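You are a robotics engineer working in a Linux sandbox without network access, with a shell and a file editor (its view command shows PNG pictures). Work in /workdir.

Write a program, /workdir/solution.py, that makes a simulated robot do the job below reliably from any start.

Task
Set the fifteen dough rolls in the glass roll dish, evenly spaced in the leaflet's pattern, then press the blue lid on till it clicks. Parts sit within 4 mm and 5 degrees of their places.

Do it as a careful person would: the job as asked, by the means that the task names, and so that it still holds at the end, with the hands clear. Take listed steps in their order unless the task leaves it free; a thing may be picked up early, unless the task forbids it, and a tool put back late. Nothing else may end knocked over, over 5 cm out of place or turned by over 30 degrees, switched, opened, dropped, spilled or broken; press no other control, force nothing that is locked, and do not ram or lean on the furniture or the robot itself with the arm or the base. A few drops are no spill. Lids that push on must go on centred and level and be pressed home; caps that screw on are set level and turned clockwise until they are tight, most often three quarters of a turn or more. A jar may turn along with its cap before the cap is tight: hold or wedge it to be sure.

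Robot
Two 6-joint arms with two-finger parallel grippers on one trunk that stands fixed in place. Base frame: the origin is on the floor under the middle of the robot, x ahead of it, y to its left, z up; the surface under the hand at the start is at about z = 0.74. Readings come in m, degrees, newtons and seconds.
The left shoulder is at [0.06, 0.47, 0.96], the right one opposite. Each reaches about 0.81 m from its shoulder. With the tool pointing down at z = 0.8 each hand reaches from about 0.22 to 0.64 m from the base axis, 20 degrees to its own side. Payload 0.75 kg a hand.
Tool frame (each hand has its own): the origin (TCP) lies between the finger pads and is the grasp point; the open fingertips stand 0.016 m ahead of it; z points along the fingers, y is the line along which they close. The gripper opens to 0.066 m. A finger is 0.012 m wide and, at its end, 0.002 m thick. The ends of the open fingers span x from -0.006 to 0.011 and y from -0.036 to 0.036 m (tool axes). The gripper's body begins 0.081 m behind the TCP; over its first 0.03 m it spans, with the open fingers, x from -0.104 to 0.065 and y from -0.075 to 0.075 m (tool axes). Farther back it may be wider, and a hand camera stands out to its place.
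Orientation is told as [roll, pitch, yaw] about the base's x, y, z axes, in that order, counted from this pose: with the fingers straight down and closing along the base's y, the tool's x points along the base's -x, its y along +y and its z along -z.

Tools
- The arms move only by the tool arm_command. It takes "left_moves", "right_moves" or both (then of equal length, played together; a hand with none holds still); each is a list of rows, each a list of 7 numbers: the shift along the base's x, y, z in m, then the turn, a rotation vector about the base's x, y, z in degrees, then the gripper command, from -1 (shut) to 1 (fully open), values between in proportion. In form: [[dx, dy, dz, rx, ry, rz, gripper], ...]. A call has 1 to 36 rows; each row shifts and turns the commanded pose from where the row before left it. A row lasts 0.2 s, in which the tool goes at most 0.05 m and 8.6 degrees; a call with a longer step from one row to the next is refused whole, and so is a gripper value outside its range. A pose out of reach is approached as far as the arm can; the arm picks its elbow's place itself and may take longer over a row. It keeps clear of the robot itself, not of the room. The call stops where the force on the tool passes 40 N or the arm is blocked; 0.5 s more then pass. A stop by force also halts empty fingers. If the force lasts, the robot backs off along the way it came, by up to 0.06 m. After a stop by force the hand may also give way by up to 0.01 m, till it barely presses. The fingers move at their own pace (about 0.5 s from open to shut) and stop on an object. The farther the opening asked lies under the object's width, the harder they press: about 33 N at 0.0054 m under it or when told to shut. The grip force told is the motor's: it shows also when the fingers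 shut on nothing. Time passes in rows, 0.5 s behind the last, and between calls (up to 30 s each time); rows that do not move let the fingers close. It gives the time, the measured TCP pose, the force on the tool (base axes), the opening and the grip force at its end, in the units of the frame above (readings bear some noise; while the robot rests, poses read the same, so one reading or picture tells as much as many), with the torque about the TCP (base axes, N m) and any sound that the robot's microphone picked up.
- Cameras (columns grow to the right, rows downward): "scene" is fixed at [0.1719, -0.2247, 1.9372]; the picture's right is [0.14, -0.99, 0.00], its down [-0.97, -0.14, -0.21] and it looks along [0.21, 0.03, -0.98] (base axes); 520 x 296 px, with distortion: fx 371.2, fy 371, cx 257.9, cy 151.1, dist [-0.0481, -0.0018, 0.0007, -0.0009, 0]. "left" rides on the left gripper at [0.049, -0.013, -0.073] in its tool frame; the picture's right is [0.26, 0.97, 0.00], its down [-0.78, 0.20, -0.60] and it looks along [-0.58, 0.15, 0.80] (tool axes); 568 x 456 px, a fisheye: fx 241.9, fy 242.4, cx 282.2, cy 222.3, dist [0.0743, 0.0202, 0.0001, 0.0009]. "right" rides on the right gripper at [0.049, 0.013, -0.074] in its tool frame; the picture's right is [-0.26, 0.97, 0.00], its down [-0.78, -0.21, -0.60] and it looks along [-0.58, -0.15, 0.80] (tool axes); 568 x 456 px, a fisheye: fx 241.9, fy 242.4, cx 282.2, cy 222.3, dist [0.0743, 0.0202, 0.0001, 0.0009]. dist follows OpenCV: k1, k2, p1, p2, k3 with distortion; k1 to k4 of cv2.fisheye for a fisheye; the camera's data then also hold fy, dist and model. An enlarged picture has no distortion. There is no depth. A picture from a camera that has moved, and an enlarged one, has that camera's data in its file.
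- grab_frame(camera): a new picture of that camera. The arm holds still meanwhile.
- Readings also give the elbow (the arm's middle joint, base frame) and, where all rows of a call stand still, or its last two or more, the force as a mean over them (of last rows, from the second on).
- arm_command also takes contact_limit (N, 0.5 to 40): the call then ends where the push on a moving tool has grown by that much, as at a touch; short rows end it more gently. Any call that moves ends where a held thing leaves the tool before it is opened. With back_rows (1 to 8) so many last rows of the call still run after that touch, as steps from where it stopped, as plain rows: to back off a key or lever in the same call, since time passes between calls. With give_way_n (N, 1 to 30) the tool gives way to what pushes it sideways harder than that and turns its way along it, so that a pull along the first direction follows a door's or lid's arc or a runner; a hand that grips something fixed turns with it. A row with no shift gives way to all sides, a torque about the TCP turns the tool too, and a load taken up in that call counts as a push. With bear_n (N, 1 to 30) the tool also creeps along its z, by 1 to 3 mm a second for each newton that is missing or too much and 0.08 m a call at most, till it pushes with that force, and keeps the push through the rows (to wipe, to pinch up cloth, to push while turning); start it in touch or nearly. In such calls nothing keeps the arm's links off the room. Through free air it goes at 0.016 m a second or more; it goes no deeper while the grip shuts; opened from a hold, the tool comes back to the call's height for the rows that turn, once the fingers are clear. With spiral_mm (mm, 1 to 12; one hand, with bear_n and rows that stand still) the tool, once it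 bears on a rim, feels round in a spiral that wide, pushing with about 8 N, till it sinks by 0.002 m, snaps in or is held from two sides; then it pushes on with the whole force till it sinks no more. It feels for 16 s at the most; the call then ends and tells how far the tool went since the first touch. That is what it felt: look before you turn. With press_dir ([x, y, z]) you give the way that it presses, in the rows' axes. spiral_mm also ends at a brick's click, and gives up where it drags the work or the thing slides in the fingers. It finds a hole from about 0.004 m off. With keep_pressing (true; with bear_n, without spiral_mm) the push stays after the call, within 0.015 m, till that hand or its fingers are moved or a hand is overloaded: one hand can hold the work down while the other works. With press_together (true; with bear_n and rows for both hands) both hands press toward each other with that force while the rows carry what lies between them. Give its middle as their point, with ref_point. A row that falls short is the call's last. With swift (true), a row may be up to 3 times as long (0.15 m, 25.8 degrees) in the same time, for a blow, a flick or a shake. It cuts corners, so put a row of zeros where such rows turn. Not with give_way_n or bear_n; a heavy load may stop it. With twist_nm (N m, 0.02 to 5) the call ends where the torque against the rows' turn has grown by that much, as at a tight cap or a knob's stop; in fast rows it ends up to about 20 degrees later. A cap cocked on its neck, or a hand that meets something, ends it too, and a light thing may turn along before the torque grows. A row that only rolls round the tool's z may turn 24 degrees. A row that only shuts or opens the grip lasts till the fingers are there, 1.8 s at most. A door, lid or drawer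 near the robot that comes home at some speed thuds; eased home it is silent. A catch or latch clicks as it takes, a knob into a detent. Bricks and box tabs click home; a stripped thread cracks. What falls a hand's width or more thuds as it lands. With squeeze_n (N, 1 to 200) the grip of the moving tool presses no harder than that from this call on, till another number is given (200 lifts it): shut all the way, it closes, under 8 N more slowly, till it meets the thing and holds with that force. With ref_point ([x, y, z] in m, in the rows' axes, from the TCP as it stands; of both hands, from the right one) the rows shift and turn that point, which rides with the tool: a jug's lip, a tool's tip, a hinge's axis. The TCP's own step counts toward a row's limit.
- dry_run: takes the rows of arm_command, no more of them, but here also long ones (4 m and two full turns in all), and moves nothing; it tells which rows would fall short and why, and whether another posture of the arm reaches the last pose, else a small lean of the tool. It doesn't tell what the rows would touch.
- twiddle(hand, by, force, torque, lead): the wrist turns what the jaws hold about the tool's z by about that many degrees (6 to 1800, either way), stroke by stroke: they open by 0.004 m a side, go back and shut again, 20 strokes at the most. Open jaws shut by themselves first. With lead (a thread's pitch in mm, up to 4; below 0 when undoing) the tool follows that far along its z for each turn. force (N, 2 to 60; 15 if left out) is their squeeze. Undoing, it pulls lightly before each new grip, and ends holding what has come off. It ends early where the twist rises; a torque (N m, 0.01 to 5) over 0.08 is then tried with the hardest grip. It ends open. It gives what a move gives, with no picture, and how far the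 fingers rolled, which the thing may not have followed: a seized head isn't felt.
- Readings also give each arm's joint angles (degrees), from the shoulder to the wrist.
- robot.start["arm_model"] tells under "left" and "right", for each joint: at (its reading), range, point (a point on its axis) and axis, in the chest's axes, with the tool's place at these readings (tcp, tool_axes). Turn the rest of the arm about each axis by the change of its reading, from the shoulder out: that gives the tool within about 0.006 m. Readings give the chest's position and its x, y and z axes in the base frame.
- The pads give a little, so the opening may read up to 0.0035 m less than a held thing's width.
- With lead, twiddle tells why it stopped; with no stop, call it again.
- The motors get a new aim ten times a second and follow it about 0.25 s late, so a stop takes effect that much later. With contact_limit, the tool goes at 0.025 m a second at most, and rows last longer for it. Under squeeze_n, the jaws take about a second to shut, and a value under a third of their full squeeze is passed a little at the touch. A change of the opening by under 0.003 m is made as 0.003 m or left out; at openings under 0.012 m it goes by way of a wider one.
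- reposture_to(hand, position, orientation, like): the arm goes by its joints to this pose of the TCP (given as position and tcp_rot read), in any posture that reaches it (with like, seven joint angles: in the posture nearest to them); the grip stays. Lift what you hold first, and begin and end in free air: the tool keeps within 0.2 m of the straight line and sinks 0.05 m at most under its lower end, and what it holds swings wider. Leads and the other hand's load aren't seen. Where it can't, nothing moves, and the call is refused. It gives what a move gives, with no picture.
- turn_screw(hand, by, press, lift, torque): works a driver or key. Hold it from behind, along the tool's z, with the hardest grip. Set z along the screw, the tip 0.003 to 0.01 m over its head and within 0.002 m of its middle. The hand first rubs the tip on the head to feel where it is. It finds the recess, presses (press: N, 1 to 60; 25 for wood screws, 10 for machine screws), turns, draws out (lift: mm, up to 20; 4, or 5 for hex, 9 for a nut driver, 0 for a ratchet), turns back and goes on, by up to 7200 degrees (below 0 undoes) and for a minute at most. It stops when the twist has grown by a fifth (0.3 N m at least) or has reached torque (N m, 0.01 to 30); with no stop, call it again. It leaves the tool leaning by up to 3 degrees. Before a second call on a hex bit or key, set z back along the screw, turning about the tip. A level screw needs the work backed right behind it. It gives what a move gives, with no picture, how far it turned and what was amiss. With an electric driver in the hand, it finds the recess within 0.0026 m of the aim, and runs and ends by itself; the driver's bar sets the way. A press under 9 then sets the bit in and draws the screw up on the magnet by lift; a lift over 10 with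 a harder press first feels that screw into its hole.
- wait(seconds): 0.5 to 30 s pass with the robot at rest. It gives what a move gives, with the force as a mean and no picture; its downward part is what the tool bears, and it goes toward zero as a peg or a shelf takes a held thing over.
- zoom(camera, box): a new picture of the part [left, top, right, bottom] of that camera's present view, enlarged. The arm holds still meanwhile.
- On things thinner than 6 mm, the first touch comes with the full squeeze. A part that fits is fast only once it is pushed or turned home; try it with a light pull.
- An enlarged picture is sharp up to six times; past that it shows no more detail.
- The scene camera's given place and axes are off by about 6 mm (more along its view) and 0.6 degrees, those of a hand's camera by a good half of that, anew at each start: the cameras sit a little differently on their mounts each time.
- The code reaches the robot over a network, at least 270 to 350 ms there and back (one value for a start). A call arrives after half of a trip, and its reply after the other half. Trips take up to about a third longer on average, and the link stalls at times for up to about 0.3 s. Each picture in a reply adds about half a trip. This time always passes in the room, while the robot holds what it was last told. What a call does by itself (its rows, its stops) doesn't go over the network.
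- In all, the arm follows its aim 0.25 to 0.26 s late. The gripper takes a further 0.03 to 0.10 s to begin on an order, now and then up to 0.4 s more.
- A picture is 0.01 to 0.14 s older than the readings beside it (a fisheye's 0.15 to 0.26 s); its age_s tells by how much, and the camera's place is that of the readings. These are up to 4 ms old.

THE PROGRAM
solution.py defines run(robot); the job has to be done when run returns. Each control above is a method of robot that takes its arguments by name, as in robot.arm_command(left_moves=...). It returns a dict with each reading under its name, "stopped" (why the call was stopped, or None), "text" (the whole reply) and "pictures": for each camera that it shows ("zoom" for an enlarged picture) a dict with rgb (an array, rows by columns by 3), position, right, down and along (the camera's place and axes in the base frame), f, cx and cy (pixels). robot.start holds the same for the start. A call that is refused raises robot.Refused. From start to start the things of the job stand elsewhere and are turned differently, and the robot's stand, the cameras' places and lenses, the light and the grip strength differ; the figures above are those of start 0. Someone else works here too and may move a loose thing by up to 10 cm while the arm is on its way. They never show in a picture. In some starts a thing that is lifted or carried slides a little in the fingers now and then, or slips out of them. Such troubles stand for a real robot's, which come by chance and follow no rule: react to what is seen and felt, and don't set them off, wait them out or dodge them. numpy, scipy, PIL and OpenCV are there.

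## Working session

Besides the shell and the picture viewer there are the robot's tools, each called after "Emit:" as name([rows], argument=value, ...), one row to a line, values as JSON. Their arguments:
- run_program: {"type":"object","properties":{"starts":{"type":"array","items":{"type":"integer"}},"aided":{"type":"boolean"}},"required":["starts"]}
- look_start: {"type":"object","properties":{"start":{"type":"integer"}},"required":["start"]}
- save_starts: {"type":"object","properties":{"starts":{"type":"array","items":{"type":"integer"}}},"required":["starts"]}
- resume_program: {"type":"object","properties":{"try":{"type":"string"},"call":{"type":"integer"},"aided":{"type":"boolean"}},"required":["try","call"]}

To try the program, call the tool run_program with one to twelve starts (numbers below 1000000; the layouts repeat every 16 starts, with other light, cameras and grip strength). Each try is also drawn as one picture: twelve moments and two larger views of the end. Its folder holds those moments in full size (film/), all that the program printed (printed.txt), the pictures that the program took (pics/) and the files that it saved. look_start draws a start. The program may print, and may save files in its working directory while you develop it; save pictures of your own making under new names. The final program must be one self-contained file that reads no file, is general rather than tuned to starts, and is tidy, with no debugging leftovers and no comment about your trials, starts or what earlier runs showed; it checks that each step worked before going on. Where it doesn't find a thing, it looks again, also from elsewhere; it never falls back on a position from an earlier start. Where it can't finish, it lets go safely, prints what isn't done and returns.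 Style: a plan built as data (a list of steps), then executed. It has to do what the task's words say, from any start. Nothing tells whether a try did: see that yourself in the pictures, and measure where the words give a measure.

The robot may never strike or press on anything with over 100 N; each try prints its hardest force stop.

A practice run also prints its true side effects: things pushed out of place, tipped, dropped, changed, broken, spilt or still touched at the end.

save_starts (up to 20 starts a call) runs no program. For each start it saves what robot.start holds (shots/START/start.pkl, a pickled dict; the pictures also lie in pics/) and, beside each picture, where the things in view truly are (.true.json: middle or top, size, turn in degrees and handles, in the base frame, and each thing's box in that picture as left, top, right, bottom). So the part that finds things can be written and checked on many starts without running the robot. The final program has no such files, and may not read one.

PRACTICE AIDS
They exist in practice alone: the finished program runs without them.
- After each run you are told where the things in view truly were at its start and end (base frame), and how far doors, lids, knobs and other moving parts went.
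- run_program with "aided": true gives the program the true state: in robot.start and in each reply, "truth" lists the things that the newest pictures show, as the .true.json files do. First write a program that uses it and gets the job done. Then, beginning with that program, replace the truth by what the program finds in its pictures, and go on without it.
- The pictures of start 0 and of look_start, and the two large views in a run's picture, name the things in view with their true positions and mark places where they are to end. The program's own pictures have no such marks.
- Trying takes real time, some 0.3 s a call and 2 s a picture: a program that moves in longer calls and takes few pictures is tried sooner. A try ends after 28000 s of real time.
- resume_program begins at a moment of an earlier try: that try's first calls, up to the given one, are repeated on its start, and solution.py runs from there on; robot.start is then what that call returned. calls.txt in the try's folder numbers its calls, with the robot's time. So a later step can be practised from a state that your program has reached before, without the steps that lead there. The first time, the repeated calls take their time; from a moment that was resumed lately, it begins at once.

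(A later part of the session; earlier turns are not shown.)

```bash
cd /workdir; cat src/p3_find.py src/p4_rims.py
```

```text
# ---------------------------------------------------------- outline fitting

class Edges:
    """Edge strengths at even steps across an outline, one row for each of its points."""

    def __init__(self, strengths, steps):
        self.strengths, self.steps = strengths, steps

    def under(self, offsets):
        """The strength at each point when the points lie at these offsets."""
        where = np.clip((offsets - self.steps[0]) / (self.steps[1] - self.steps[0]), 0, len(self.steps) - 1.001)
        rows, index = np.arange(len(self.strengths)), where.astype(int)
        low, high = self.strengths[rows, index], self.strengths[rows, index + 1]
        return low + (high - low) * (where - index)

    def settle(self, slopes, spread, change, base=0.0, scales=(0.002, 0.0015, 0.001, 0.001, 0.0007, 0.0007, 0.0007)):
        """The change near `change` that draws the outline onto its edges; `spread` bounds it softly."""
        for scale in scales:
            gaps = (self.steps - (base + slopes @ change)[:, None]) / scale
            pull = np.maximum(self.strengths, 0) ** 3 * np.exp(-gaps ** 2 / 2)
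            targets = pull @ self.steps / (pull.sum(1) + 1e-9) - base
            weights = pull.max(1) / 0.002 ** 2
            scaled = slopes * spread
            change = spread * np.linalg.solve(scaled.T * weights @ scaled + np.eye(len(spread)),
                                              scaled.T @ (weights * targets))
        return change


# ------------------------------------------------------------------- rolls

def roll_reach(upward):
    """How far a roll extends from its centre in a direction with this part along its axis."""
    flat = -FOOT * upward + np.sqrt((RADIUS ** 2 - FOOT ** 2) * np.maximum(1 - upward ** 2, 0))
    return np.where(upward < -FOOT / RADIUS, flat, RADIUS)


def facing(view, centre, count):
    """Directions all round the line of sight to a point, and that line's own direction."""
    sight = unit(centre - view.position)
    side = unit(np.cross(sight, view.axes[:, 1]))
    angles = np.linspace(0, 2 * np.pi, count, endpoint=False)[:, None]
    return np.cos(angles) * side + np.sin(angles) * np.cross(sight, side), sight


def roll_edges(views, centre, span=0.012):
    """The edges round a roll's silhouettes, with the outward normal and the view's number of each."""
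    steps = RADIUS + np.arange(-span, span + 1e-6, 0.0005)
    normals, strengths, numbers = [np.zeros((0, 3))], [np.zeros((0, len(steps)))], []
    for number, view in enumerate(views):
        tip = RADIUS / distance(centre, view.position)
        if not 0.04 < tip < 0.5:
            continue
        round_it, sight = facing(view, centre, 36)
        outward = round_it * np.sqrt(1 - tip ** 2) - tip * sight
        slopes, seen = view.slopes(view.tone, np.tile(centre, (36, 1)), outward, steps)
        shown = seen[:, np.abs(steps - RADIUS) < 0.003].all(1)
        if shown.sum() >= 10:
            size = np.linalg.norm(2.5 * slopes - 1.5 * slopes.mean(-1, keepdims=True), axis=-1)
            size = ndimage.gaussian_filter1d(size[shown], 1.0, axis=1)
            strengths.append(size / (size.max(1, keepdims=True) + 0.03))
            normals.append(outward[shown])
            numbers += [number] * shown.sum()
    return Edges(np.vstack(strengths), steps), np.vstack(normals), np.array(numbers, int)


def fit_roll(views, centre, search=0.006, rise=0.006, axis=UP):
    """Lay a roll on its silhouettes: its centre, how well they match, and how many full rings were seen."""
    spread = np.array([search, search, rise])
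    grid = lattice(*(np.linspace(-size, size, 9) if size > 0.0015 else [0.0] for size in spread)).reshape(-1, 3)
    for span, changes in ((0.007 + 1.5 * search, grid), (0.008, np.zeros((1, 3)))):
        edges, normals, _ = roll_edges(views, centre, span)
        if not len(normals):
            return centre, 0.0, 0.0
        base = roll_reach(normals @ axis)
        change = changes[edges.under(base + changes @ normals.T).mean(1).argmax()]
        change = edges.settle(normals, spread, change, base)
        centre = centre + change
    offsets = base + normals @ change
    contrast = edges.under(offsets) - (edges.under(offsets - 0.004) + edges.under(offsets + 0.004)) / 2
    return centre, contrast.mean(), len(normals) / 36


def roll_candidates(views, count=70):
    """Places where many edges of the pictures could belong to one roll's silhouette, likeliest first."""
    corner, cell, shape = np.array([0.16, -0.9]), 0.003, (190, 490)
    levels = TABLE + FOOT + np.array([0.0, 0.006, 0.012, 0.019, 0.026])
    votes = np.zeros((len(levels),) + shape)
    for view in views:
        tone = 2.5 * view.tone - 1.5 * view.tone.mean(-1, keepdims=True)
        slopes = [cv2.Sobel(tone, cv2.CV_32F, *way, scale=1 / 8) for way in ((1, 0), (0, 1))]
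        strongest = np.hypot(*slopes).argmax(-1)[..., None]
        slopes = [np.take_along_axis(slope, strongest, -1)[..., 0] for slope in slopes]
        edges = cv2.Canny(*((1000 * slope).astype(np.int16) for slope in slopes), 15, 30, L2gradient=True)
        rows, columns = np.nonzero(edges * view.clear)
        pixels, along = np.c_[columns, rows], np.c_[-slopes[1][rows, columns], slopes[0][rows, columns]]
        rays = view.rays(pixels)
        normals = unit(np.cross(rays, view.rays(pixels + unit(along))))
        for (number, level), sign in itertools.product(enumerate(levels), (1, -1)):
            starts = view.position + sign * RADIUS * normals
            reach = (level - starts[:, 2]) / np.minimum(rays[:, 2], -1e-3)
            cells = np.round((starts[:, :2] + reach[:, None] * rays[:, :2] - corner) / cell).astype(int)
            good = (reach < 0.45) & (cells >= 0).all(1) & (cells < shape).all(1)
            np.add.at(votes[number], tuple(cells[good].T), reach[good])
    votes = ndimage.gaussian_filter(votes, (0, 1, 1)) - ndimage.gaussian_filter(votes, (0, 4, 4))
    peaks = np.argwhere(votes == ndimage.maximum_filter(votes, (7, 9, 9)))
    peaks = peaks[np.argsort(-votes[tuple(peaks.T)])[:count]]
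    return np.c_[corner + cell * peaks[:, 1:], levels[peaks[:, 0]]]


# ----------------------------------------------------- board, dish and lid

@dataclass
class Placement:
    """Where a flat thing is: its axes, with x along its length, and its middle."""

    axes: np.ndarray
    middle: np.ndarray

    @property
    def yaw(self):
        return np.arctan2(self.axes[1, 0], self.axes[0, 0])

    def changed(self, change):
        return Placement(turn(change[3:]) @ self.axes, self.middle + change[:3])

    def local(self, points):
        return (points - self.middle) @ self.axes

    def world(self, points):
        return points @ self.axes.T + self.middle


class Rim:
    """The outer edge of the board, the dish or the lid, which is brighter inside than outside in `shade`.

    A camera outside of it sees the edge's underside at `low`; any other sees its top at `high`.
    """

    def __init__(self, quarter, wider, low, high, shade, faint):
        half = np.r_[quarter, quarter[::-1] * [-1, 1]]
        corners = np.r_[half, half[-2::-1] * [1, -1]]
        lengths = np.r_[0, np.cumsum(distance(corners[1:], corners[:-1]))]
        spots = np.linspace(0, lengths[-1], 160, endpoint=False)
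        points = np.c_[np.interp(spots, lengths, corners[:, 0]), np.interp(spots, lengths, corners[:, 1]), 0 * spots]
        self.tangents = unit(np.roll(points, -1, 0) - np.roll(points, 1, 0))
        self.normals = np.cross(self.tangents, UP)
        self.points = points + wider * self.normals
        self.half = self.points.max(0)[:2]
        self.low, self.high, self.shade, self.faint = low, high, np.float32(shade), faint

    def edges(self, views, placement, span):
        """The edges across the outline, and how each point moves across it as the thing shifts and turns."""
        steps = np.arange(-span, span + 1e-6, 0.0005)
        strengths, slopes = [np.zeros((0, len(steps)))], [np.zeros((0, 6))]
        for view in views:
            outside = ((placement.local(view.position) - self.points) * self.normals).sum(1) > 0
            points = placement.world(self.points + np.where(outside, self.low, self.high)[:, None] * UP)
            sight = points - view.position
            outward = unit(np.cross(sight, self.tangents @ placement.axes.T))
            rise, seen = view.slopes(view.tone @ self.shade, points, outward, steps)
            shown = seen[:, np.abs(steps) < 0.003].all(1) & (distance(sight, 0) < 0.45) & (unit(sight)[:, 2] < -0.3)
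            drop = -ndimage.gaussian_filter1d(rise, 1.0, axis=1)
            strengths.append((drop / (np.abs(drop).max(1, keepdims=True) + self.faint))[shown])
            slopes.append(np.c_[outward, np.cross(points - placement.middle, outward)][shown])
        return Edges(np.vstack(strengths), steps), np.vstack(slopes)

    def fit(self, views, placement, search=0.006, rise=0.0005, tilt=0.0005):
        """Lay the outline on its edges: the placement, how well they match, and how many full outlines were seen."""
        spread = np.array([search, search, rise, tilt, tilt, search / 0.2])
        for span, grid in ((0.006 + 2 * search, np.linspace(-1, 1, 9)), (0.006, [0.0])):
            edges, slopes = self.edges(views, placement, span)
            if not len(slopes):
                return placement, 0.0, 0.0
            changes = lattice(grid, grid, [0], [0], [0], grid).reshape(-1, 6) * spread
            change = edges.settle(slopes, spread, changes[edges.under(changes @ slopes.T).mean(1).argmax()])
            placement = placement.changed(change)
        return placement, edges.under(slopes @ change).mean(), len(slopes) / len(self.points)

    def find(self, views, height):
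        """Search the whole table for the thing standing level at this height."""
        cell = 0.003
        ground = lattice(np.arange(0.05, 0.85, cell), np.arange(-1.1, 0.6, cell), [height + self.high])[:, :, 0]
        total, count = 0.0, 0.0
        for view in views:
            shade = view.tone @ self.shade
            detail, seen = view.sample(np.tanh((shade - cv2.GaussianBlur(shade, (0, 0), 4)) / self.faint / 3), ground)
            seen &= distance(ground, view.position) < 0.45
            total, count = total + detail * seen, count + seen
        detail, finds = np.float32(total / (count + 1)), []
        for yaw in np.radians(np.arange(0, 180, 2)):
            axes, stencil = turn(UP * yaw), np.zeros((151, 151), np.float32)
            for sign in (1, -1):
                cells = np.round((self.points - sign * cell * self.normals) @ axes.T / cell).astype(int) + 75
                np.add.at(stencil, (cells[:, 0], cells[:, 1]), sign)
            match = cv2.filter2D(detail, -1, stencil, borderType=cv2.BORDER_CONSTANT)
            spot = ground.reshape(-1, 3)[match.argmax()]
            finds.append((match.max(), Placement(axes, np.r_[spot[:2], height])))
        return self.fit(views, max(finds, key=lambda find: find[0])[1], rise=0.002, tilt=0.003)


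BOARD_QUARTER = np.array([(180.5, 0), (180.5, 112.5)]) / 1000
DISH_QUARTER = np.array([(196.7, 0), (196.2, 15), (195.2, 30), (193, 46), (189.5, 62), (185.4, 76), (179.2, 88.5),
                         (173, 96.2), (160.3, 107.2), (154.3, 112), (145.8, 116.3), (135, 118.7), (120, 119)]) / 1000
BOARD = Rim(BOARD_QUARTER, wider=0.0, low=-0.012, high=0.0, shade=[1.0, 0.0, -1.0], faint=0.03)
DISH = Rim(DISH_QUARTER, wider=0.0, low=-0.0015, high=0.0, shade=[0.3, 0.4, 0.3], faint=0.012)
LID = Rim(DISH_QUARTER, wider=0.006, low=0.002, high=0.010, shade=[-1.0, 0.0, 1.0], faint=0.03)
```

```bash
cd /workdir; cat src/p5_scene.py src/p6_plan.py
```

```text
# ----------------------------------------------------------------- leaflet

GRID = lattice(np.arange(-2, 3), np.arange(-1, 2), [0]).reshape(-1, 3)
PITCH_ON_LEAFLET = np.array([0.0531, 0.0589, 0.0])
PITCH_IN_DISH = np.array([0.058, 0.064, 0.0])


def beside_box(points, half, corner=0.0):
    """How far points lie outside of a rectangle with round corners, seen from above."""
    beyond = np.abs(points[..., :2]) - half + corner
    return distance(np.maximum(beyond, 0), 0) + np.minimum(beyond.max(-1), 0) - corner


def leaflet_plane(points):
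    """The plane in which most of the points above the back of the table lie."""
    points = points[np.all((points > [0.5, -0.8, 0.8]) & (points < [1.0, 0.5, 1.05]), axis=1)]
    if len(points) < 20:
        raise Trouble("the leaflet was not seen")
    triples = points[np.random.default_rng(0).integers(len(points), size=(400, 3))]
    normals = unit(np.cross(triples[:, 1] - triples[:, 0], triples[:, 2] - triples[:, 0]))
    near = np.abs(np.einsum("kij,kj->ki", points - triples[:, :1], normals)) < 0.003
    points = points[near[np.argmax(near.sum(1) * (np.abs(normals[:, 0]) > 0.5))]]
    normal = np.linalg.svd(points - points.mean(0), full_matrices=False)[2][2]
    normal *= -np.sign(normal[0])
    right = unit(np.cross(UP, normal))
    return Placement(np.c_[right, np.cross(normal, right), normal], points.mean(0))


def read_leaflet(views, points):
    """The leaflet's placement, at the middle of its drawing, and the kind that it shows at each GRID place."""
    plane, cell = leaflet_plane(points), 0.0015
    sheet = plane.world(lattice(np.arange(-250, 251) * cell, np.arange(-200, 201) * cell, [0])[:, :, 0])
    total, weight = 0.0, 1e-6
    for view in views:
        tone, seen = view.sample(view.tone, sheet)
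        sight = view.position - sheet
        worth = (seen * np.maximum(unit(sight) @ plane.axes[:, 2], 0) / distance(sight, 0))[..., None] ** 4
        total, weight = total + tone * worth, weight + worth
    picture = np.float32(total / weight)

    def from_discs(spots):
        return distance(spots[..., None, :], GRID * PITCH_ON_LEAFLET)

    spots = lattice(np.arange(-105, 106) * cell, np.arange(-75, 76) * cell, [0])[:, :, 0]
    lines = np.minimum(np.abs(beside_box(spots, [0.145, 0.099], 0.03)), np.abs(from_discs(spots).min(-1) - 0.02))
    ink = np.tanh((cv2.GaussianBlur(picture[..., 2], (0, 0), 3) - picture[..., 2]) / 0.05)
    match = cv2.matchTemplate(ink, np.float32(np.exp(-(lines / 0.002) ** 2)), cv2.TM_CCOEFF_NORMED)
    if match.max() < 0.3:
        raise Trouble("the leaflet's drawing was not made out")
    row, column = np.unravel_index(match.argmax(), match.shape)
    drawing, kinds = picture[row:row + spots.shape[0], column:column + spots.shape[1]], []
    for gaps in np.moveaxis(from_discs(spots), -1, 0):
        red, green, _ = np.median(drawing[gaps < 0.012], 0) - np.median(drawing[np.abs(gaps - 0.028) < 0.003], 0)
        kinds.append("white" if green > -0.3 else "rye" if red - green > 0.2 else "poppy")
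    return Placement(plane.axes, sheet[row + 105, column + 75]), kinds


# ------------------------------------------------------------------- scene

# Brightness, red over green, green over blue (all against the grey table) and speckle.
LOOKS = {"white": [(0.69, 0.05, 0.19, 0.02)], "rye": [(0.06, 0.26, 0.26, 0.02)], "poppy": [(0.10, 0.06, 0.09, 0.10)]}
LOOKS_SPREAD = np.array([0.15, 0.05, 0.05, 0.025])


def appearance(views, centre):
    """How a roll at this centre looks, in the terms of LOOKS, in the views that show it best."""
    table = lattice(np.arange(0.22, 0.66, 0.01), np.arange(-0.7, 0.4, 0.01), [TABLE])[:, :, 0]
    looks = []
    for view in sorted(views, key=lambda view: distance(centre, view.position) - unit(view.position - centre)[2]):
        disc = centre + facing(view, centre, 24)[0] * np.linspace(0.004, 0.018, 6)[:, None, None]
        tone, seen = view.sample(view.tone, disc)
        if seen.mean() > 0.6 and len(looks) < 3:
            ground, shown = view.sample(view.tone, table)
            ground = ground[shown & (distance(table, view.position) < 0.5)]
            greyest = np.argsort(np.ptp(ground, axis=1))[:len(ground) // 2 + 1]
            red, green, blue = tone[seen].mean(0) - np.median(ground[greyest], axis=0)
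            grain = 0.003 * view.focal[0] / distance(centre, view.position)
            speckle = np.abs(view.tone[..., 1] - cv2.GaussianBlur(view.tone[..., 1], (0, 0), grain))
            looks.append([green, red - green, green - blue, view.sample(speckle, disc)[0][seen].mean()])
    return np.median(looks, axis=0) if looks else np.full(4, 9.0)


def unlikeness(look, kind):
    return distance((look - np.array(LOOKS[kind])) / LOOKS_SPREAD, 0).min()


@dataclass(eq=False)
class Roll:
    kind: str
    centre: np.ndarray


class Scene:
    """All that lies on the table, as found in a set of views."""

    DISH_OPENING = [0.159, 0.1075]
    STAND_FRONT, STAND_TOP = 0.18, 0.833
    TOLERANCE = 0.0024

    def __init__(self, views, points):
        self.leaflet, self.pattern = read_leaflet(views, points)
        self.board = self.located("board", BOARD.find(views, BOARD_TOP))
        self.dish = self.located("dish", DISH.find(views, DISH_RIM))
        self.lid = self.located("lid", LID.find(views, TABLE))
        self.rolls = []

    @staticmethod
    def located(name, fit):
        if fit[1] < 0.4 or fit[2] < 0.2:
            raise Trouble(f"the {name} was not found")
        return fit[0]

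    def find_rolls(self, views):
        """Take the best round things for the rolls, with as many of each kind as the pattern has."""
        self.rolls, found = [], []
        fits = [fit_roll(views, fit_roll(views, centre)[0]) for centre in roll_candidates(views, 45)]
        for centre, match, rings in sorted(fits, key=lambda fit: -fit[1] * min(fit[2], 3)):
            if match > 0.12 and rings > 1 and self.clearance(centre) > 0.014 and all(
                    distance(centre, other) > 0.035 for other, _, _ in found):
                found.append((centre, match, appearance(views, centre)))
        costs = np.array([[unlikeness(look, kind) - 10 * match for kind in self.pattern] for _, match, look in found])
        for row, column in zip(*linear_sum_assignment(np.minimum(costs, 4).reshape(-1, len(self.pattern)))):
            if costs[row, column] < 4:
                self.rolls.append(Roll(self.pattern[column], found[row][0]))

    def place(self, number):
        """Where the centre of the roll with this number in the pattern belongs; the leaflet's right is -y."""
        way = -np.sign(self.dish.axes[1, 0])
        return self.dish.world(way * GRID[number] * PITCH_IN_DISH + UP * (FOOT - DISH_DEPTH))

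    def move_dish(self, dish):
        """Take over a new placement of the dish; the rolls in it go along."""
        for roll in self.rolls:
            if self.in_dish(roll.centre):
                roll.centre = dish.world(self.dish.local(roll.centre))
        self.dish = dish

    def settled(self, number):
        """The roll that sits as it should at this place of the pattern, or None."""
        return next((roll for roll in self.rolls if roll.kind == self.pattern[number] and self.upright(roll)
                     and distance(roll.centre[:2], self.place(number)[:2]) < self.TOLERANCE), None)

    def in_dish(self, points):
        return beside_box(self.dish.local(points), self.DISH_OPENING) < 0

    def ground(self, points):
        """The height of what a roll would stand on: the table, the board or the dish's floor."""
        sag = np.interp(points[..., 1], [self.dish.middle[1], self.board.middle[1]], [self.dish.middle[2] - DISH_RIM, 0])
        floor = points[..., 2] - self.dish.local(points)[..., 2] - DISH_DEPTH
        on_board = beside_box(self.board.local(points), BOARD.half) < 0
        return np.select([self.in_dish(points), on_board], [floor, BOARD_TOP], TABLE + sag)

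    def upright(self, roll):
        """Only on its flat foot does a roll lie so low."""
        return abs(roll.centre[2] - self.ground(roll.centre) - FOOT) < 0.0035

    def clearance(self, points, but=None):
        """How far points are from everything but one roll or the lid; the ground counts as 6 mm lower than it is."""
        def block(beside, above):
            return np.where((beside > 0) & (above > 0), np.hypot(beside, above), np.maximum(beside, above))

        board, dish, lid, card = (thing.local(points) for thing in (self.board, self.dish, self.lid, self.leaflet))
        hollow = 0.31 * np.minimum(dish[..., 2], 0) - beside_box(dish, self.DISH_OPENING, 0.032)
        gaps = [points[..., 2] - self.ground(points) + 0.006,
                block(beside_box(board, BOARD.half), board[..., 2] + 0.006),
                block(np.maximum(beside_box(dish, DISH.half, 0.06), hollow), dish[..., 2]),
                block(beside_box(card - [0.055, -0.16, 0], [0.215, 0.305]), card[..., 2] - 0.002),
                block(points[..., 0] - self.STAND_FRONT, points[..., 2] - self.STAND_TOP)]
        if but is not self.lid:
            gaps += [block(beside_box(lid, LID.half, 0.06), lid[..., 2] - 0.027),
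                     block(beside_box(lid, [0.048, 0.007]), lid[..., 2] - 0.052)]
        return np.min(gaps + [distance(points, roll.centre) - RADIUS for roll in self.rolls if roll is not but], axis=0)


# ------------------------------------------------------------------- grips

HELD = np.array([0.001, 0.0, 0.0095])  # a held roll's centre in the tool frame
TAKING, LEAVING = 0.056, 0.047  # the fingers' openings as they come to a roll and as they leave it
HOVER, NEAR = 0.085, 0.04
LEANS = np.radians(np.arange(-42, 43, 7))
WRIST_TURNS = np.radians(np.arange(-160, 161, 10))


def hand_points(opening):
    """Points on the fingers, the gripper's body and the camera, in the tool frame."""
    body = lattice(np.linspace(-0.104, 0.075, 7), np.linspace(-0.075, 0.075, 6), [-0.081])
    camera = lattice([0.035, 0.075], [-0.03, 0.0, 0.03], [-0.06])
    return np.vstack([part.reshape(-1, 3) for part in (finger_slices(opening), body, camera)])


def holding(grip, centre, held=HELD):
    """The pose, turned as `grip` is, that puts a held roll's centre at this point."""
    return np.r_[centre - attitude(grip) @ held, grip[3:]]


def rated_grips(scene, arm, roll, centre, opening):
    """For each of LEANS, the cost and the pose of the best grip on a roll there; the fingers close level."""
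    way, points, rated = centre - arm.shoulder, hand_points(opening), []
    spins = np.arctan2(way[1], way[0]) + WRIST_TURNS
    for lean in LEANS:
        poses = [holding(np.r_[centre, -lean * np.sin(spin), lean * np.cos(spin), spin], centre) for spin in spins]
        poses, axes = np.array(poses), np.array([attitude(pose) for pose in poses])
        stretch = distance(poses[:, :3] - 0.2 * axes[:, :, 2], arm.shoulder)
        room = scene.clearance(poses[:, None, :3] + points @ axes.swapaxes(1, 2), but=roll).min(1)
        costs = ((np.maximum(0.014 - room, 0) / 0.004) ** 2 + (np.maximum(stretch - 0.55, 0) / 0.025) ** 2
                 + (lean / 0.45) ** 2 + (WRIST_TURNS / 4) ** 2)
        usable = (index for index in np.argsort(costs) if room[index] > 0 and stretch[index] < 0.59
                  and arm.reaches(poses[index]) and arm.reaches(shifted(poses[index], UP * HOVER)))
        best = next(usable, None)
        rated.append((np.inf, None) if best is None else (costs[best], poses[best]))
    return rated


@dataclass
class Carry:
    """How an arm is to take a roll and leave it; the roll ends leaning by `tilt` more than it did."""

    cost: float
    arm: Arm
    take: np.ndarray
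    leave: np.ndarray
    tilt: float


def best_carry(scene, arm, roll, goal, slack=0):
    """The cheapest way to bring a roll to the goal; the hand's lean may change by `slack` steps on the way."""
    takes = enumerate(rated_grips(scene, arm, roll, roll.centre, TAKING))
    leaves = enumerate(rated_grips(scene, arm, roll, goal, LEAVING))
    carries = (Carry(take[0] + leave[0] + 0.4 * abs(first - second), arm, take[1], leave[1], LEANS[first] - LEANS[second])
               for (first, take), (second, leave) in itertools.product(takes, leaves) if abs(first - second) <= slack)
    return min(carries, key=lambda carry: carry.cost)


def free_spot(scene, roll, arms):
    """A roomy spot on the board for a roll's centre, as well within the reach of these arms as may be."""
    spots = scene.board.world(lattice(np.linspace(-0.15, 0.15, 31), np.linspace(-0.085, 0.085, 18), [0]).reshape(-1, 3))
    spots[:, 2] = BOARD_TOP + FOOT
    round_it = lattice([-1, 0, 1], [-1, 0, 1], [0]).reshape(-1, 3)
    room = scene.clearance(spots[:, None] + 0.035 * unit(round_it) + UP * 0.01, but=roll).min(1)
    stretch = np.max([distance(spots[:, :2], arm.shoulder[:2]) for arm in arms], axis=0)
    costs = (np.maximum(0.02 - room, 0) / 0.008) ** 2 + (np.maximum(stretch - 0.53, 0) / 0.04) ** 2
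    return spots[np.argmin(costs + (np.maximum(0.32 - spots[:, 0], 0) / 0.06) ** 2)]
```

```bash
cd /workdir; cat src/p7_job.py dev/wrap.py; cat dev/an.py
```

```text
# --------------------------------------------------------------------- job

# Poses of the left hand, in metres and degrees; the right hand's are their mirror images.
PARK = (0.32, 0.5, 1.0, 0, 0, 0)
SWEEP = [(0.34, 0.20, 1.00, 0, 20, 0), (0.30, 0.30, 0.93, -20, -15, -30), (0.43, 0.28, 0.95, -15, 0, -55),
         (0.47, 0.22, 0.98, 10, -18, 10), (0.44, 0.12, 0.91, -10, -15, -20), (0.33, 0.08, 0.94, 15, 0, 35),
         (0.36, 0.12, 0.97, -15, 10, -90), (0.31, 0.15, 0.96, 0, 8, -130), (0.40, 0.34, 1.00, -5, 18, -15)]
SWEEP_RIGHT_END = [(0.42, 0.42, 0.97, 0, -15, -15), (0.44, 0.60, 1.02, 0, 15, 15), (0.44, 0.68, 1.00, 0, 10, -60)]
# Poses of the right hand from the middle of the dish's rim.
OVER_DISH = [(0.03, 0.10, 0.12, 0, 15, 0), (0.0, 0.05, 0.11, 0, 0, 100), (0.0, -0.05, 0.11, 0, 0, -80),
             (0.03, -0.10, 0.12, 0, 15, 0)]
ROLL_GRIP = 3
LID_GRIP = 200
FIN = np.array([0.0, 0.0, 0.05])  # where the lid is held, in its own frame


def mirrored(arm, pose):
    return in_degrees(*np.multiply(pose, [1, arm.side, 1, arm.side, 1, arm.side]))


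class Job:
    """The steps of the job, and what is known between them."""

    def __init__(self, robot):
        self.left, self.right = self.arms = [Arm(robot, hand) for hand in ("left", "right")]
        self.scene, self.surveys, self.load = None, 0, None

    # ---- getting about

    def travel(self, arm, *poses, load=np.zeros((0, 3)), but=None):
        """Go through the poses, as low as keeps the hand and the points of its load clear of everything."""
        other = self.right if arm is self.left else self.left
        self.park(other)
        points = np.vstack([hand_points(arm.opening), load])
        for height in np.arange(0.84, 0.97, 0.01):
            path = np.array([arm.pose(), *poses])
            path[:, 2] = np.maximum(path[:, 2], height)
            between = np.linspace(path[:-1], path[1:], 14).reshape(-1, 6)
            swept = np.array([pose[:3] + points @ attitude(pose).T for pose in between])
            if self.scene.clearance(swept, but).min() > 0.015:
                break
        arm.move(*path, poses[-1])

    def park(self, arm):
        pose, parked = arm.pose(), mirrored(arm, PARK)
        if distance(pose[:3], parked[:3]) > 0.03:
            risen = shifted(pose, UP * max(0.9 - pose[2], 0))
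            arm.move(*[risen][:arm.reaches(risen)], parked)

    def views_from(self, arm, poses):
        """Pictures from those of the poses that the hand reaches."""
        views = []
        for pose in filter(arm.reaches, poses):
            arm.move(pose, rest=2)
            views.append(arm.look())
        return views

    # ---- looking

    def survey(self):
        """Look the table over with both hands, each time from a little elsewhere, and find everything on it."""
        self.surveys += 1
        elsewhere, views = np.random.default_rng(self.surveys), []
        for arm, other, sweep in (self.left, self.right, SWEEP), (self.right, self.left, SWEEP + SWEEP_RIGHT_END):
            self.park(other)
            self.park(arm)
            arm.opening = OPEN
            changes = elsewhere.uniform(-1, 1, (len(sweep), 6)) * [0.02, 0.02, 0.0, 4, 4, 15] * (self.surveys > 1)
            views += self.views_from(arm, [mirrored(arm, pose) for pose in sweep + changes])
        scene = Scene(views, calibrate(self.arms, views))
        close = self.views_from(self.right, [shifted(in_degrees(*pose), scene.dish.middle) for pose in OVER_DISH])
        scene.dish = scene.located("dish", DISH.fit(close, scene.dish, rise=0.002, tilt=0.003))
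        scene.find_rolls(views + close)
        self.scene = scene

    def see_dish(self, view):
        self.scene.move_dish(self.scene.located("dish", DISH.fit([view], self.scene.dish)))

    def see_roll(self, view, roll, search=0.008):
        centre, match, rings = fit_roll([view], roll.centre, search, rise=0.0002)
        if match < 0.08 or unlikeness(appearance([view], centre), roll.kind) > 6:
            raise Trouble(f"a {roll.kind} roll is not where it was")
        roll.centre = centre

    def see_held(self, view):
        """Where the held roll's centre is in the tool frame."""
        centre = fit_roll([view], view.tool_point + view.tool_axes @ HELD, 0.003, 0.003)[0]
        return (centre - view.tool_point) @ view.tool_axes * [1, 0, 1]

    # ---- rolls

    def take(self, arm, roll, grip):
        """Close in on a roll, looking twice on the way, grip it gently and lift it."""
        if self.scene.upright(roll):
            roll.centre[2] = self.scene.ground(roll.centre) + FOOT
        arm.opening = TAKING
        self.travel(arm, holding(grip, roll.centre + UP * HOVER))
        self.see_roll(arm.look(), roll)
        pose = holding(grip, roll.centre + UP * NEAR)
        arm.move(pose, pace=0.015)
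        arm.trim(pose[:3], across=0.002, upright=0.004)
        self.see_roll(arm.look(), roll, search=0.005)
        pose = holding(grip, roll.centre)
        arm.move(shifted(pose, UP * 0.002), pace=0.012)
        arm.trim(pose[:3], across=0.0015, upright=0.0015)
        arm.set_fingers(0.0, squeeze_n=ROLL_GRIP)
        self.check_hold(arm)
        self.load = arm, roll
        arm.move(shifted(pose, UP * HOVER), pace=0.015)

    @staticmethod
    def check_hold(arm):
        if not 0.03 < arm.width < 0.047:
            raise Trouble(f"the {arm.hand} hand does not hold the roll")

    def leave(self, arm, roll, grip, goal, drop):
        """Lower the held roll till it is `drop` above where `goal` says it belongs, and let it go."""
        self.travel(arm, holding(grip, goal() + UP * HOVER), but=roll)
        view, precise = arm.look(), self.scene.in_dish(goal())
        self.check_hold(arm)
        if precise:
            self.see_dish(view)
        held = self.see_held(view)
        for height, across, upright in (NEAR, 0.0015, 0.004), (drop, 0.0007 if precise else 0.003, 0.001):
            pose = holding(grip, goal() + UP * height, held)
            arm.move(shifted(pose, UP * 0.002), pace=0.012)
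            arm.trim(pose[:3], across, upright)
        if precise:
            arm.trim(holding(grip, goal() + UP * drop, self.see_held(arm.look()))[:3], upright=0.002)
        self.check_hold(arm)
        arm.set_fingers(arm.width + 0.009)
        self.load, roll.centre = None, goal()
        arm.move(shifted(pose, UP * HOVER), pace=0.015)

    def set_aside(self, roll):
        """Bring a roll to a free spot on the board, where the right hand gets at it well."""
        options = []
        for arm in self.arms:
            spot = free_spot(self.scene, roll, [arm, self.right])
            options.append((best_carry(self.scene, arm, roll, spot, slack=2), spot))
        carry, spot = min(options, key=lambda option: option[0].cost)
        if carry.cost == np.inf:
            raise Trouble(f"neither hand gets at a {roll.kind} roll")
        lowest = roll_reach(-np.cos(carry.tilt)) if self.scene.upright(roll) else RADIUS
        self.take(carry.arm, roll, carry.take)
        self.leave(carry.arm, roll, carry.leave, lambda: spot, lowest - FOOT + 0.002)

    def set_roll(self):
        """Fill one more place of the pattern with the roll that is next at hand."""
        scene, arm = self.scene, self.right
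        settled = [scene.settled(number) for number in range(len(GRID))]
        wanted = [number for number in range(len(GRID)) if settled[number] is None]
        loose = [roll for roll in scene.rolls if roll not in settled]
        if not wanted:
            return
        if not loose:
            raise Trouble("a roll is missing")
        roll = min(loose, key=lambda roll: (not scene.in_dish(roll.centre), not scene.upright(roll),
                                            distance(roll.centre, arm.shoulder)))
        number = min((number for number in wanted if scene.pattern[number] == roll.kind),
                     key=lambda number: (distance(roll.centre, scene.place(number)) > 0.03, -np.abs(GRID[number]).sum()))
        if not scene.upright(roll):
            self.set_aside(roll)
            raise Trouble("tilted")
        carry = best_carry(scene, arm, roll, scene.place(number))
        if carry.cost > 9 and not scene.in_dish(roll.centre):
            self.set_aside(roll)
            carry = best_carry(scene, arm, roll, scene.place(number))
        for _ in range(3):
            if carry.cost == np.inf:
                raise Trouble(f"the right hand cannot bring a {roll.kind} roll to its place")
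            self.take(arm, roll, carry.take)
            self.leave(arm, roll, carry.leave, lambda: scene.place(number), 0.002)
            view = arm.look()
            self.see_dish(view)
            self.see_roll(view, roll)
            if scene.settled(number):
                return
            carry = best_carry(scene, arm, roll, scene.place(number))
        raise Trouble(f"a {roll.kind} roll does not stay at its place")

    def recover(self):
        for arm in self.arms:
            if arm.opening < TAKING:
                arm.set_fingers(max(arm.width + 0.009, LEAVING))
        self.load = None
        self.survey()


def run(robot):
    job = Job(robot)
    plan = [("look the table over", job.survey)] + [(f"set roll {n + 1}", job.set_roll) for n in range(len(GRID))]
    for name, step in plan:
        for attempt in range(3):
            try:
                if attempt:
                    job.recover()
                step()
                break
            except Trouble as trouble:
                print(f"{name}: {trouble}")
        else:
            return
    job.park(job.right)

import pickle, time as _time, traceback
class _Log:
    def __init__(s, robot):
        s._r=robot; s.start=robot.start; s.Refused=robot.Refused; s.log=[('start',{},s._strip(robot.start))]; s.truth=robot.start.get('truth'); s.notes=[]
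    def _strip(s,o):
        o=dict(o); o['pictures']={c:{k:v for k,v in p.items() if k!='rgb'} for c,p in o.get('pictures',{}).items()}; return o
    def __getattr__(s,name):
        def call(**k):
            o=getattr(s._r,name)(**k); s.log.append((name,k,s._strip(o))); s.truth=o.get('truth',s.truth)
            if o.get('stopped'): _say(f'   [call {len(s.log)-1} {name} stopped: {o["stopped"]}]')
            extra=[l for l in o['text'].split('\n') if not l.startswith(('left_','right_','chest','time_s','left joints','right joints','taken'))]
            if name=='arm_command' and extra: _say(f'   [call {len(s.log)-1}]',extra)
            return o
        return call
_R=[None]; _T=open('trace.txt','w')
def _say(*a): print(*a,file=_T,flush=True)
_print=print
def print(*a,**k):
    if 'file' not in k: _print(f'[{len(_R[0].log)-1}]',*a,file=_T,flush=True); _print(f'[{len(_R[0].log)-1}]',*a)
    else: _print(*a,**k)
def _plain(x):
    if isinstance(x,Arm): return x.hand
    if isinstance(x,View): return 'view'
    if isinstance(x,(Roll,Placement,Scene)): return {k:_plain(v) for k,v in x.__dict__.items()}
    if isinstance(x,np.ndarray): return x.copy()
    if isinstance(x,(list,tuple)): return [_plain(v) for v in x]
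    if callable(x): return _plain(x())
    return x
def _spy(cls,name):
    f=getattr(cls,name,None)
    if f is None: return
    def g(self,*a,**k):
        r=_R[0]; note=dict(name=name,n0=len(r.log)-1,args=_plain(a),kw=_plain(list(k.items()))); r.notes.append(note)
        try: out=f(self,*a,**k); note['out']=_plain(out); return out
        except Trouble as t: note['trouble']=str(t); raise
        finally:
            note.update(n1=len(r.log)-1,after=_plain(a))
            if cls is Job and self.scene is not None:
                note['dish']=_plain(self.scene.dish)
                if name=='survey': note['scene']=_plain(self.scene); note['cal']={x.hand:(x.offsets,x.mount,x.stand) for x in self.arms}
            if cls is Arm: note['tool']=self.tool(); note['hand']=self.hand
    setattr(cls,name,g)
for _n in ('survey','see_dish','see_roll','see_held','take','leave','set_aside','set_roll','recover','turn_over','check_pattern','take_lid','set_lid','press_lid','see_lid'): _spy(Job,_n)
_spy(Arm,'trim')
_run=run
def run(robot):
    np.set_printoptions(precision=4,suppress=True,linewidth=200)
    r=_R[0]=_Log(robot); t=_time.process_time()
    try: _run(r)
    except Exception: print(traceback.format_exc())
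    finally: pickle.dump(r.log,open('log.pkl','wb')); pickle.dump(r.notes,open('notes.pkl','wb')); _print(f'calls {len(r.log)} cpu {_time.process_time()-t:.0f}s')
import sys; sys.path.insert(0,'dev')
from lib import *
def notes(run): return pickle.load(open(run+'/notes.pkl','rb'))
def views(run):
    """views with the calibration valid at their time"""
    L=load(run); N=notes(run); arms,V=replay(L); cals=[(n['n0'],n['cal']) for n in N if 'cal' in n]
    for v in V:
        c=[c for n0,c in cals if n0<v.n][-1]
        for h,(o,m,st) in c.items(): arms[h].offsets,arms[h].mount,arms[h].stand=o,m,st
        v.settle()
    return L,N,arms,{v.n:v for v in V}
def truth_at(L,n):
    while 'truth' not in L[n][2]: n-=1
    return L[n][2]['truth']
def mm(x): return ' '.join('%.1f'%(1000*a) for a in x)
if __name__=='__main__':
    run=sys.argv[1]; L=pickle.load(open(run+'/log.pkl','rb')); N=notes(run); a,b=(int(sys.argv[2]),int(sys.argv[3])) if len(sys.argv)>2 else (0,1e9)
    for n in N:
        if not a<=n['n0']<=b: continue
        k=n['name']; s=f"{n['n0']}-{n['n1']} {k} "
        if k=='trim': s='      '+s+n['hand'][0]+' err '+mm(n['tool'][1]-n['args'][0])
        elif k=='see_roll': s='    '+s+n['args'][1]['kind']+' moved '+mm(n['after'][1]['centre']-n['args'][1]['centre'])
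        elif k=='see_held': s='    '+s+mm(n.get('out',[]))
        elif k=='see_dish': s='    '+s+mm(n['dish']['middle'])+' %.2f'%np.degrees(np.arctan2(n['dish']['axes'][1,0],n['dish']['axes'][0,0]))
        elif k in('take','leave'): s='  '+s+f"{n['args'][0]} {n['args'][1]['kind']} {n['args'][1]['centre'].round(3)} {np.degrees(n['args'][2][3:]).round()}"+(f" -> {n['args'][3].round(3)}" if k=='leave' else '')
        print(s,'!! '+n['trouble'] if 'trouble' in n else '')
```

```bash
cd /workdir; cat dev/lib.py dev/pl.py dev/jt.py dev/t14.py dev/dry.py dev/ov.py dev/t12.py; ls runs | tail -40
```

```text
import glob,pickle,sys,types,os
import numpy as np,cv2
np.set_printoptions(precision=4,suppress=True,linewidth=200)
S=types.ModuleType('S'); sys.modules['S']=S
exec(compile(''.join(open(f).read() for f in sorted(glob.glob('/workdir/src/p*.py'))),'/workdir/dev/_all.py','exec'),S.__dict__)
open('/workdir/dev/_all.py','w').write(''.join(open(f).read() for f in sorted(glob.glob('/workdir/src/p*.py'))))
def load(run):
    L=pickle.load(open(f'{run}/log.pkl','rb')); files=[f for f in sorted(glob.glob(f'{run}/pics/*.png'),key=lambda f:int(os.path.basename(f).split('_')[0])) if not os.path.basename(f).startswith('000')]
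    for nm,k,o in L[1:]:
        for c,p in o.get('pictures',{}).items():
            f=files.pop(0); assert c in f; p['file']=f
            if 'rgb' not in p: p['rgb']=cv2.imread(f)[...,::-1].copy()
    return L
def replay(L):
    rb=types.SimpleNamespace(start=L[0][2]); arms={h:S.Arm(rb,h) for h in('left','right')}; V=[]
    for n,(nm,k,o) in enumerate(L):
        if 'left_position' in o:
            for a in arms.values(): a.read(o)
        for c,p in o.get('pictures',{}).items():
            if c in arms and n: v=S.View(p,arms[c]); v.tag=nm; v.file=p['file']; v.n=n; v.truth=o.get('truth'); V.append(v)
    return arms,V
def show(name,im): cv2.imwrite(f'/workdir/view/{name}.png',im[...,::-1] if im.ndim==3 else im)
def tile(ims,cols):
    ims=list(ims)+[ims[0]*0]*(-len(ims)%cols); return np.vstack([np.hstack(ims[k:k+cols]) for k in range(0,len(ims),cols)])
def settled(run,n=20,force=False):
    L=load(run); arms,V=replay(L); f=f'{run}/cal.pkl'
    if force or not os.path.exists(f):
        np.save(f'{run}/points.npy',S.calibrate(list(arms.values()),V[:n])); pickle.dump({h:(a.offsets,a.mount,a.stand) for h,a in arms.items()},open(f,'wb'))
    for h,(o,m,st) in pickle.load(open(f,'rb')).items(): arms[h].offsets,arms[h].mount,arms[h].stand=o,m,st
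    for v in V: v.settle()
    return L,arms,V
def ortho(v,c,yaw,z,hx,hy,res):
    a,b=np.meshgrid(np.arange(-hx,hx,res),np.arange(hy,-hy,-res)); cs,sn=np.cos(np.radians(yaw)),np.sin(np.radians(yaw))
    X=np.stack([c[0]+a*cs-b*sn,c[1]+a*sn+b*cs,a*0+z],-1); uv=v.project(X).astype(np.float32)
    return cv2.remap(v.rgb,uv[...,0],uv[...,1],cv2.INTER_CUBIC)
def tri(vs,pxs):
    A=np.zeros((3,3));b=np.zeros(3)
    for v,p in zip(vs,pxs):
        d=v.rays(np.array(p,float)); M=np.eye(3)-np.outer(d,d); A+=M; b+=M@v.position
    return np.linalg.solve(A,b)

from scipy.spatial.transform import Rotation as Ro
def truth_rolls(T):
    return [dict(t,kind=t['name'].split()[0],c=np.array(t['centre'])-[0,0,0.004*np.cos(np.radians(t['tilt']))]) for t in T if 'dough' in t['name']]
def align(V,T):
    """rigid map truth -> my frame"""
    A=np.array([t['c'] for t in T if not t['tilt']]); C=np.array([S.fit_roll(V,c,0.009,0.004)[0] for c in A]); w=np.ones(len(A))
    for _ in range(4):
        ma,mc=np.average(A,0,w),np.average(C,0,w); R=Ro.align_vectors(C-mc,A-ma,weights=w)[0].as_matrix(); sh=mc-R@ma; w=1/(1+(np.linalg.norm(A@R.T+sh-C,axis=1)/0.002)**2)
    return R,sh
def dataset(pat='runs/007_*'):
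    out=[]
    for run in sorted(glob.glob(pat)):
        L,arms,V=settled(run); T=truth_rolls(L[0][2]['truth']); f=run+'/align.pkl'
        if not os.path.exists(f): pickle.dump(align(V[:20],T),open(f,'wb'))
        R,sh=pickle.load(open(f,'rb'))
        for t in T: t['p']=R@t['c']+sh
        out.append(types.SimpleNamespace(run=run,L=L,arms=arms,V=V,T=T,R=R,sh=sh))
    return out
def crop(v,c,half=0.04,n=160):
    d=S.unit(c-v.position); u=S.unit(np.cross(d,S.UP)); w=np.cross(d,u); g=np.linspace(-half,half,n)
    return cv2.remap(v.rgb,v.project(c+g[None,:,None]*u+g[:,None,None]*w).astype(np.float32),None,cv2.INTER_CUBIC)
import sys; sys.path.insert(0,'dev')
from an import *
def frame(L,N,n):
    """truth -> my frame, from the last survey before n"""
    s=[x for x in N if 'scene' in x and x['n1']<=n][-1]; T={}
    for k in range(s['n0'],s['n1']+1):
        for t in truth_rolls(L[k][2].get('truth',[])): T[tuple(np.round(t['c'][:2],2))]=t['c']
    T=np.array(list(T.values())); C=np.array([r['centre'] for r in s['scene']['rolls']]); A=T[[np.argmin(S.distance(T,c)) for c in C]]; w=np.ones(len(A))
    for _ in range(5):
        ma,mc=np.average(A,0,w),np.average(C,0,w); R=Ro.align_vectors(C-mc,A-ma,weights=w)[0].as_matrix(); sh=mc-R@ma; w=1/(1+(np.linalg.norm(A@R.T+sh-C,axis=1)/0.0015)**2)
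    return lambda c:R@c+sh
def near(L,n,f,p):
    T=truth_rolls(L[n][2]['truth']); t=min(T,key=lambda t:S.distance(f(t['c']),p)); return f(t['c']),t
if __name__=='__main__':
  for run in sys.argv[1:]:
    L,N,arms,V=views(run)
    for n in N:
        if n['name']=='leave' and 'trouble' not in n:
            hs=[x for x in N if x['name']=='see_held' and n['n0']<=x['n0']<=n['n1']]; sr=[x for x in N if x['name']=='see_roll' and x['n0']==n['n1']+1]
            if len(hs)<2 or not sr: continue
            f=frame(L,N,n['n0']); g=n['after'][3]; v=V[hs[-1]['n0']]; est=v.tool_point+v.tool_axes@hs[-1]['out']; A=S.turn(S.UP*n['args'][2][5])
            c1,t1=near(L,v.n,f,g); c2,t2=near(L,sr[0]['n0'],f,g); a=arms[n['args'][0]]; cal=[x['cal'] for x in N if 'cal' in x and x['n1']<=n['n0']][-1][a.hand]; a.offsets,a.mount,a.stand=cal
            a.read([o for _,_,o in L[:n['n1']-1] if 'left_width' in o][-1]); p0=a.tool()[1]; a.read(L[n['n1']-1][2]); p1=a.tool()[1]
            print(run[-7:],n['n0'],t1['kind'][0],np.degrees(n['args'][2][3:]).round(),'held',mm(hs[-1]['out'][[0,2]]),'| true-est',mm((c1-est)@A),'tilt',t1['tilt'],'| release',mm((c2-c1)@A),'tcp',mm((p1-p0)@A),'| end',mm(((c2-g)@A)[:2]),'seen-true',mm(((sr[0]['after'][1]['centre']-c2)@A)[:2]))
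import sys; sys.path.insert(0,'dev')
from an import *
run=sys.argv[1]; L=pickle.load(open(run+'/log.pkl','rb')); rb=types.SimpleNamespace(start=L[0][2]); a=S.Arm(rb,'right'); R,p=a.chain(a.order)[:2]; lo,hi=int(sys.argv[2]),int(sys.argv[3])
for n,(nm,k,o) in enumerate(L):
    if 'right_moves' in k:
        for r in k['right_moves']: p=p+r[:3]; R=S.turn(np.radians(r[3:6]))@R
        j0=a.joints; a.read(o); od=a.solve(R,p,a.joints)
        if lo<=n<=hi: print(n,len(k['right_moves']),'dq',np.degrees(a.joints-j0).round(2),'lag',np.degrees(od-a.joints).round(2),'p',mm(a.tool()[1]),'w %.4f %.1f'%(a.width,o['right_gripper_force']))
    elif lo<=n<=hi and nm=='grab_frame':
        pic=o['pictures']['right']; Rt,pt=a.tool(); print(n,'look: cam in tool',mm(Rt.T@(pic['position']-pt)))
import sys,time; sys.path.insert(0,'dev')
from lib import *
def scenes():
    out=[]
    for s in pickle.load(open('dev/scenes.pkl','rb')):
        sc=object.__new__(S.Scene)
        for k,v in s.items(): setattr(sc,k,S.Placement(**v) if isinstance(v,dict) else [S.Roll(**r) for r in v] if k=='rolls' else v)
        out.append(sc)
    return out
def room(sc,pose,op,roll): return sc.clearance(pose[:3]+S.hand_points(op)@S.attitude(pose).T,but=roll).min()*1000
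def lean(p): return np.degrees(-p[3]*np.sin(p[5])+p[4]*np.cos(p[5]))
if __name__=='__main__':
  SC=scenes(); runs=sorted(glob.glob('runs/007_*'))
  for k in (0,2):
    sc=SC[k]; arms=settled(runs[k])[1]; a=arms['right']; full=[S.Roll('x',sc.place(n)) for n in range(15)]; sc.rolls=full
    for n in range(15):
        t=time.time()
        for op in (S.LEAVING,S.TAKING):
            R=S.rated_grips(sc,a,full[n],sc.place(n)+S.UP*0.002,op); c,p=min(R,key=lambda r:r[0])
            print(n,S.GRID[n][:2],'cost %.1f lean %.0f spin %.0f room %.1f'%(c,lean(p),np.degrees(p[5]),room(sc,p,op,full[n])) if p is not None else None,np.round([r[0] for r in R]) if op==S.LEAVING else '',end='  ')
        print('%.1fs'%(time.time()-t))
# offline: plan all transfers on the recorded scenes
import sys,time; sys.path.insert(0,'dev')
from t14 import *
SC=scenes(); runs=sorted(glob.glob('runs/007_*'))
for sc,run in zip(SC,runs):
    arms=settled(run)[1]; job=object.__new__(S.Job); job.arms=job.left,job.right=[arms['left'],arms['right']]; job.scene=sc; log=[]
    def take(arm,roll,grip): log.append('%s%s(%.2f,%.2f) %.0f/%.0fmm'%(arm.hand[0].upper(),roll.kind[0],*roll.centre[:2],lean(grip),room(sc,grip,S.TAKING,roll)))
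    def leave(arm,roll,grip,goal,drop): roll.centre=goal(); log[-1]+='>%s %.0f/%.0fmm'%('dish' if sc.in_dish(goal()) else '(%.2f,%.2f)'%tuple(goal()[:2]),lean(grip),room(sc,grip,S.LEAVING,roll))
    job.take,job.leave=take,leave; job.see_dish=job.see_roll=lambda *a:None; job.right.look=lambda:None; t=time.time()
    for n in range(19):
        try: job.set_roll()
        except S.Trouble as e: log.append('!! '+str(e))
    print(run[-7:],len(log),'%.0fs'%(time.time()-t),sum(sc.settled(n) is not None for n in range(15)))
    if '-v' in sys.argv: print('   '+' | '.join(log))
import sys; sys.path.insert(0,'dev')
from an import *
def overlay(v,N):
    im=v.rgb.copy(); im[v.clear==0]=(im[v.clear==0]*0.75).astype(np.uint8)
    d=[n for n in N if 'dish' in n and n['n1']<=v.n]
    if d:
        P=S.Placement(**d[-1]['dish'])
        for p in v.project(P.world(S.DISH.points[::2])): cv2.circle(im,tuple(p.round().astype(int).tolist()),1,(0,255,255),-1)
    for n in N:
        cs=[]
        if n['n0']==v.n and n['name']=='see_roll': cs=[(n['args'][1]['centre'],(255,0,0)),(n['after'][1]['centre'],(0,255,0))]
        if n['n0']==v.n and n['name']=='see_held' and 'out' in n: cs=[(v.tool_point+v.tool_axes@n['out'],(0,255,0))]
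        for c,col in cs:
            r,s=S.facing(v,c,24); t=S.RADIUS/S.distance(c,v.position)
            for p in v.project(c+S.RADIUS*(r*np.sqrt(1-t*t)-t*s)): cv2.circle(im,tuple(p.round().astype(int).tolist()),1,col,-1)
    cv2.putText(im,str(v.n),(5,20),0,0.7,(255,255,0),2); return im
if __name__=='__main__':
    L,N,arms,V=views(sys.argv[1]); show('a',tile([overlay(V[int(n)],N) for n in sys.argv[2:]],3))
import sys,time; sys.path.insert(0,'dev')
from lib import *
DS=dataset(); SC=[]
mt=cv2.matchTemplate
def spy(*a):
    m=mt(*a); k=np.unravel_index(m.argmax(),m.shape); q=m.copy(); q[max(0,k[0]-10):k[0]+10,max(0,k[1]-10):k[1]+10]=0; print('match %.2f/%.2f'%(m.max(),q.max()),end=' '); return m
cv2.matchTemplate=spy
for d in DS:
    t=time.time(); V=d.V[:20]; sc=S.Scene(V,np.load(d.run+'/points.npy')); sc.find_rolls(d.V); SC.append(sc)
    print(d.run[-7:],''.join(k[0] for k in sc.pattern),sc.leaflet.middle.round(3),len(sc.rolls),'%.0fs'%(time.time()-t))
    row=[]
    for r in sc.rolls:
        T=min(d.T,key=lambda t:S.distance(t['p'],r.centre)); e=S.distance(T['p'],r.centre); look=S.appearance(d.V,r.centre); u=sorted(S.unlikeness(look,k) for k in S.LOOKS)
        if e>0.003 or T['kind']!=r.kind or T['tilt'] or not sc.upright(r) or u[0]>2.5 or u[1]<3.5: print('    ',r.kind,T['kind'],T['tilt'],'%.1f mm'%(e*1000),'up',sc.upright(r),'h %.1f'%(1000*(r.centre[2]-sc.ground(r.centre)-S.FOOT)),look.round(2),np.round(u,1))
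        row.append(1000*(r.centre[2]-sc.ground(r.centre)-S.FOOT))
    print('     h',np.round(sorted(row),1))
pickle.dump([{k:(v.__dict__ if hasattr(v,'axes') else [r.__dict__ for r in v] if k=='rolls' else v) for k,v in s.__dict__.items()} for s in SC],open('dev/scenes.pkl','wb'))
002_start1
003_start0
004_start0
004_start14
005_start3
005_start4
006_start3
007_start32
007_start33
007_start34
007_start37
007_start38
007_start39
007_start40
007_start41
007_start42
007_start43
007_start44
007_start45
008_start2
008_start8
009_start14
```

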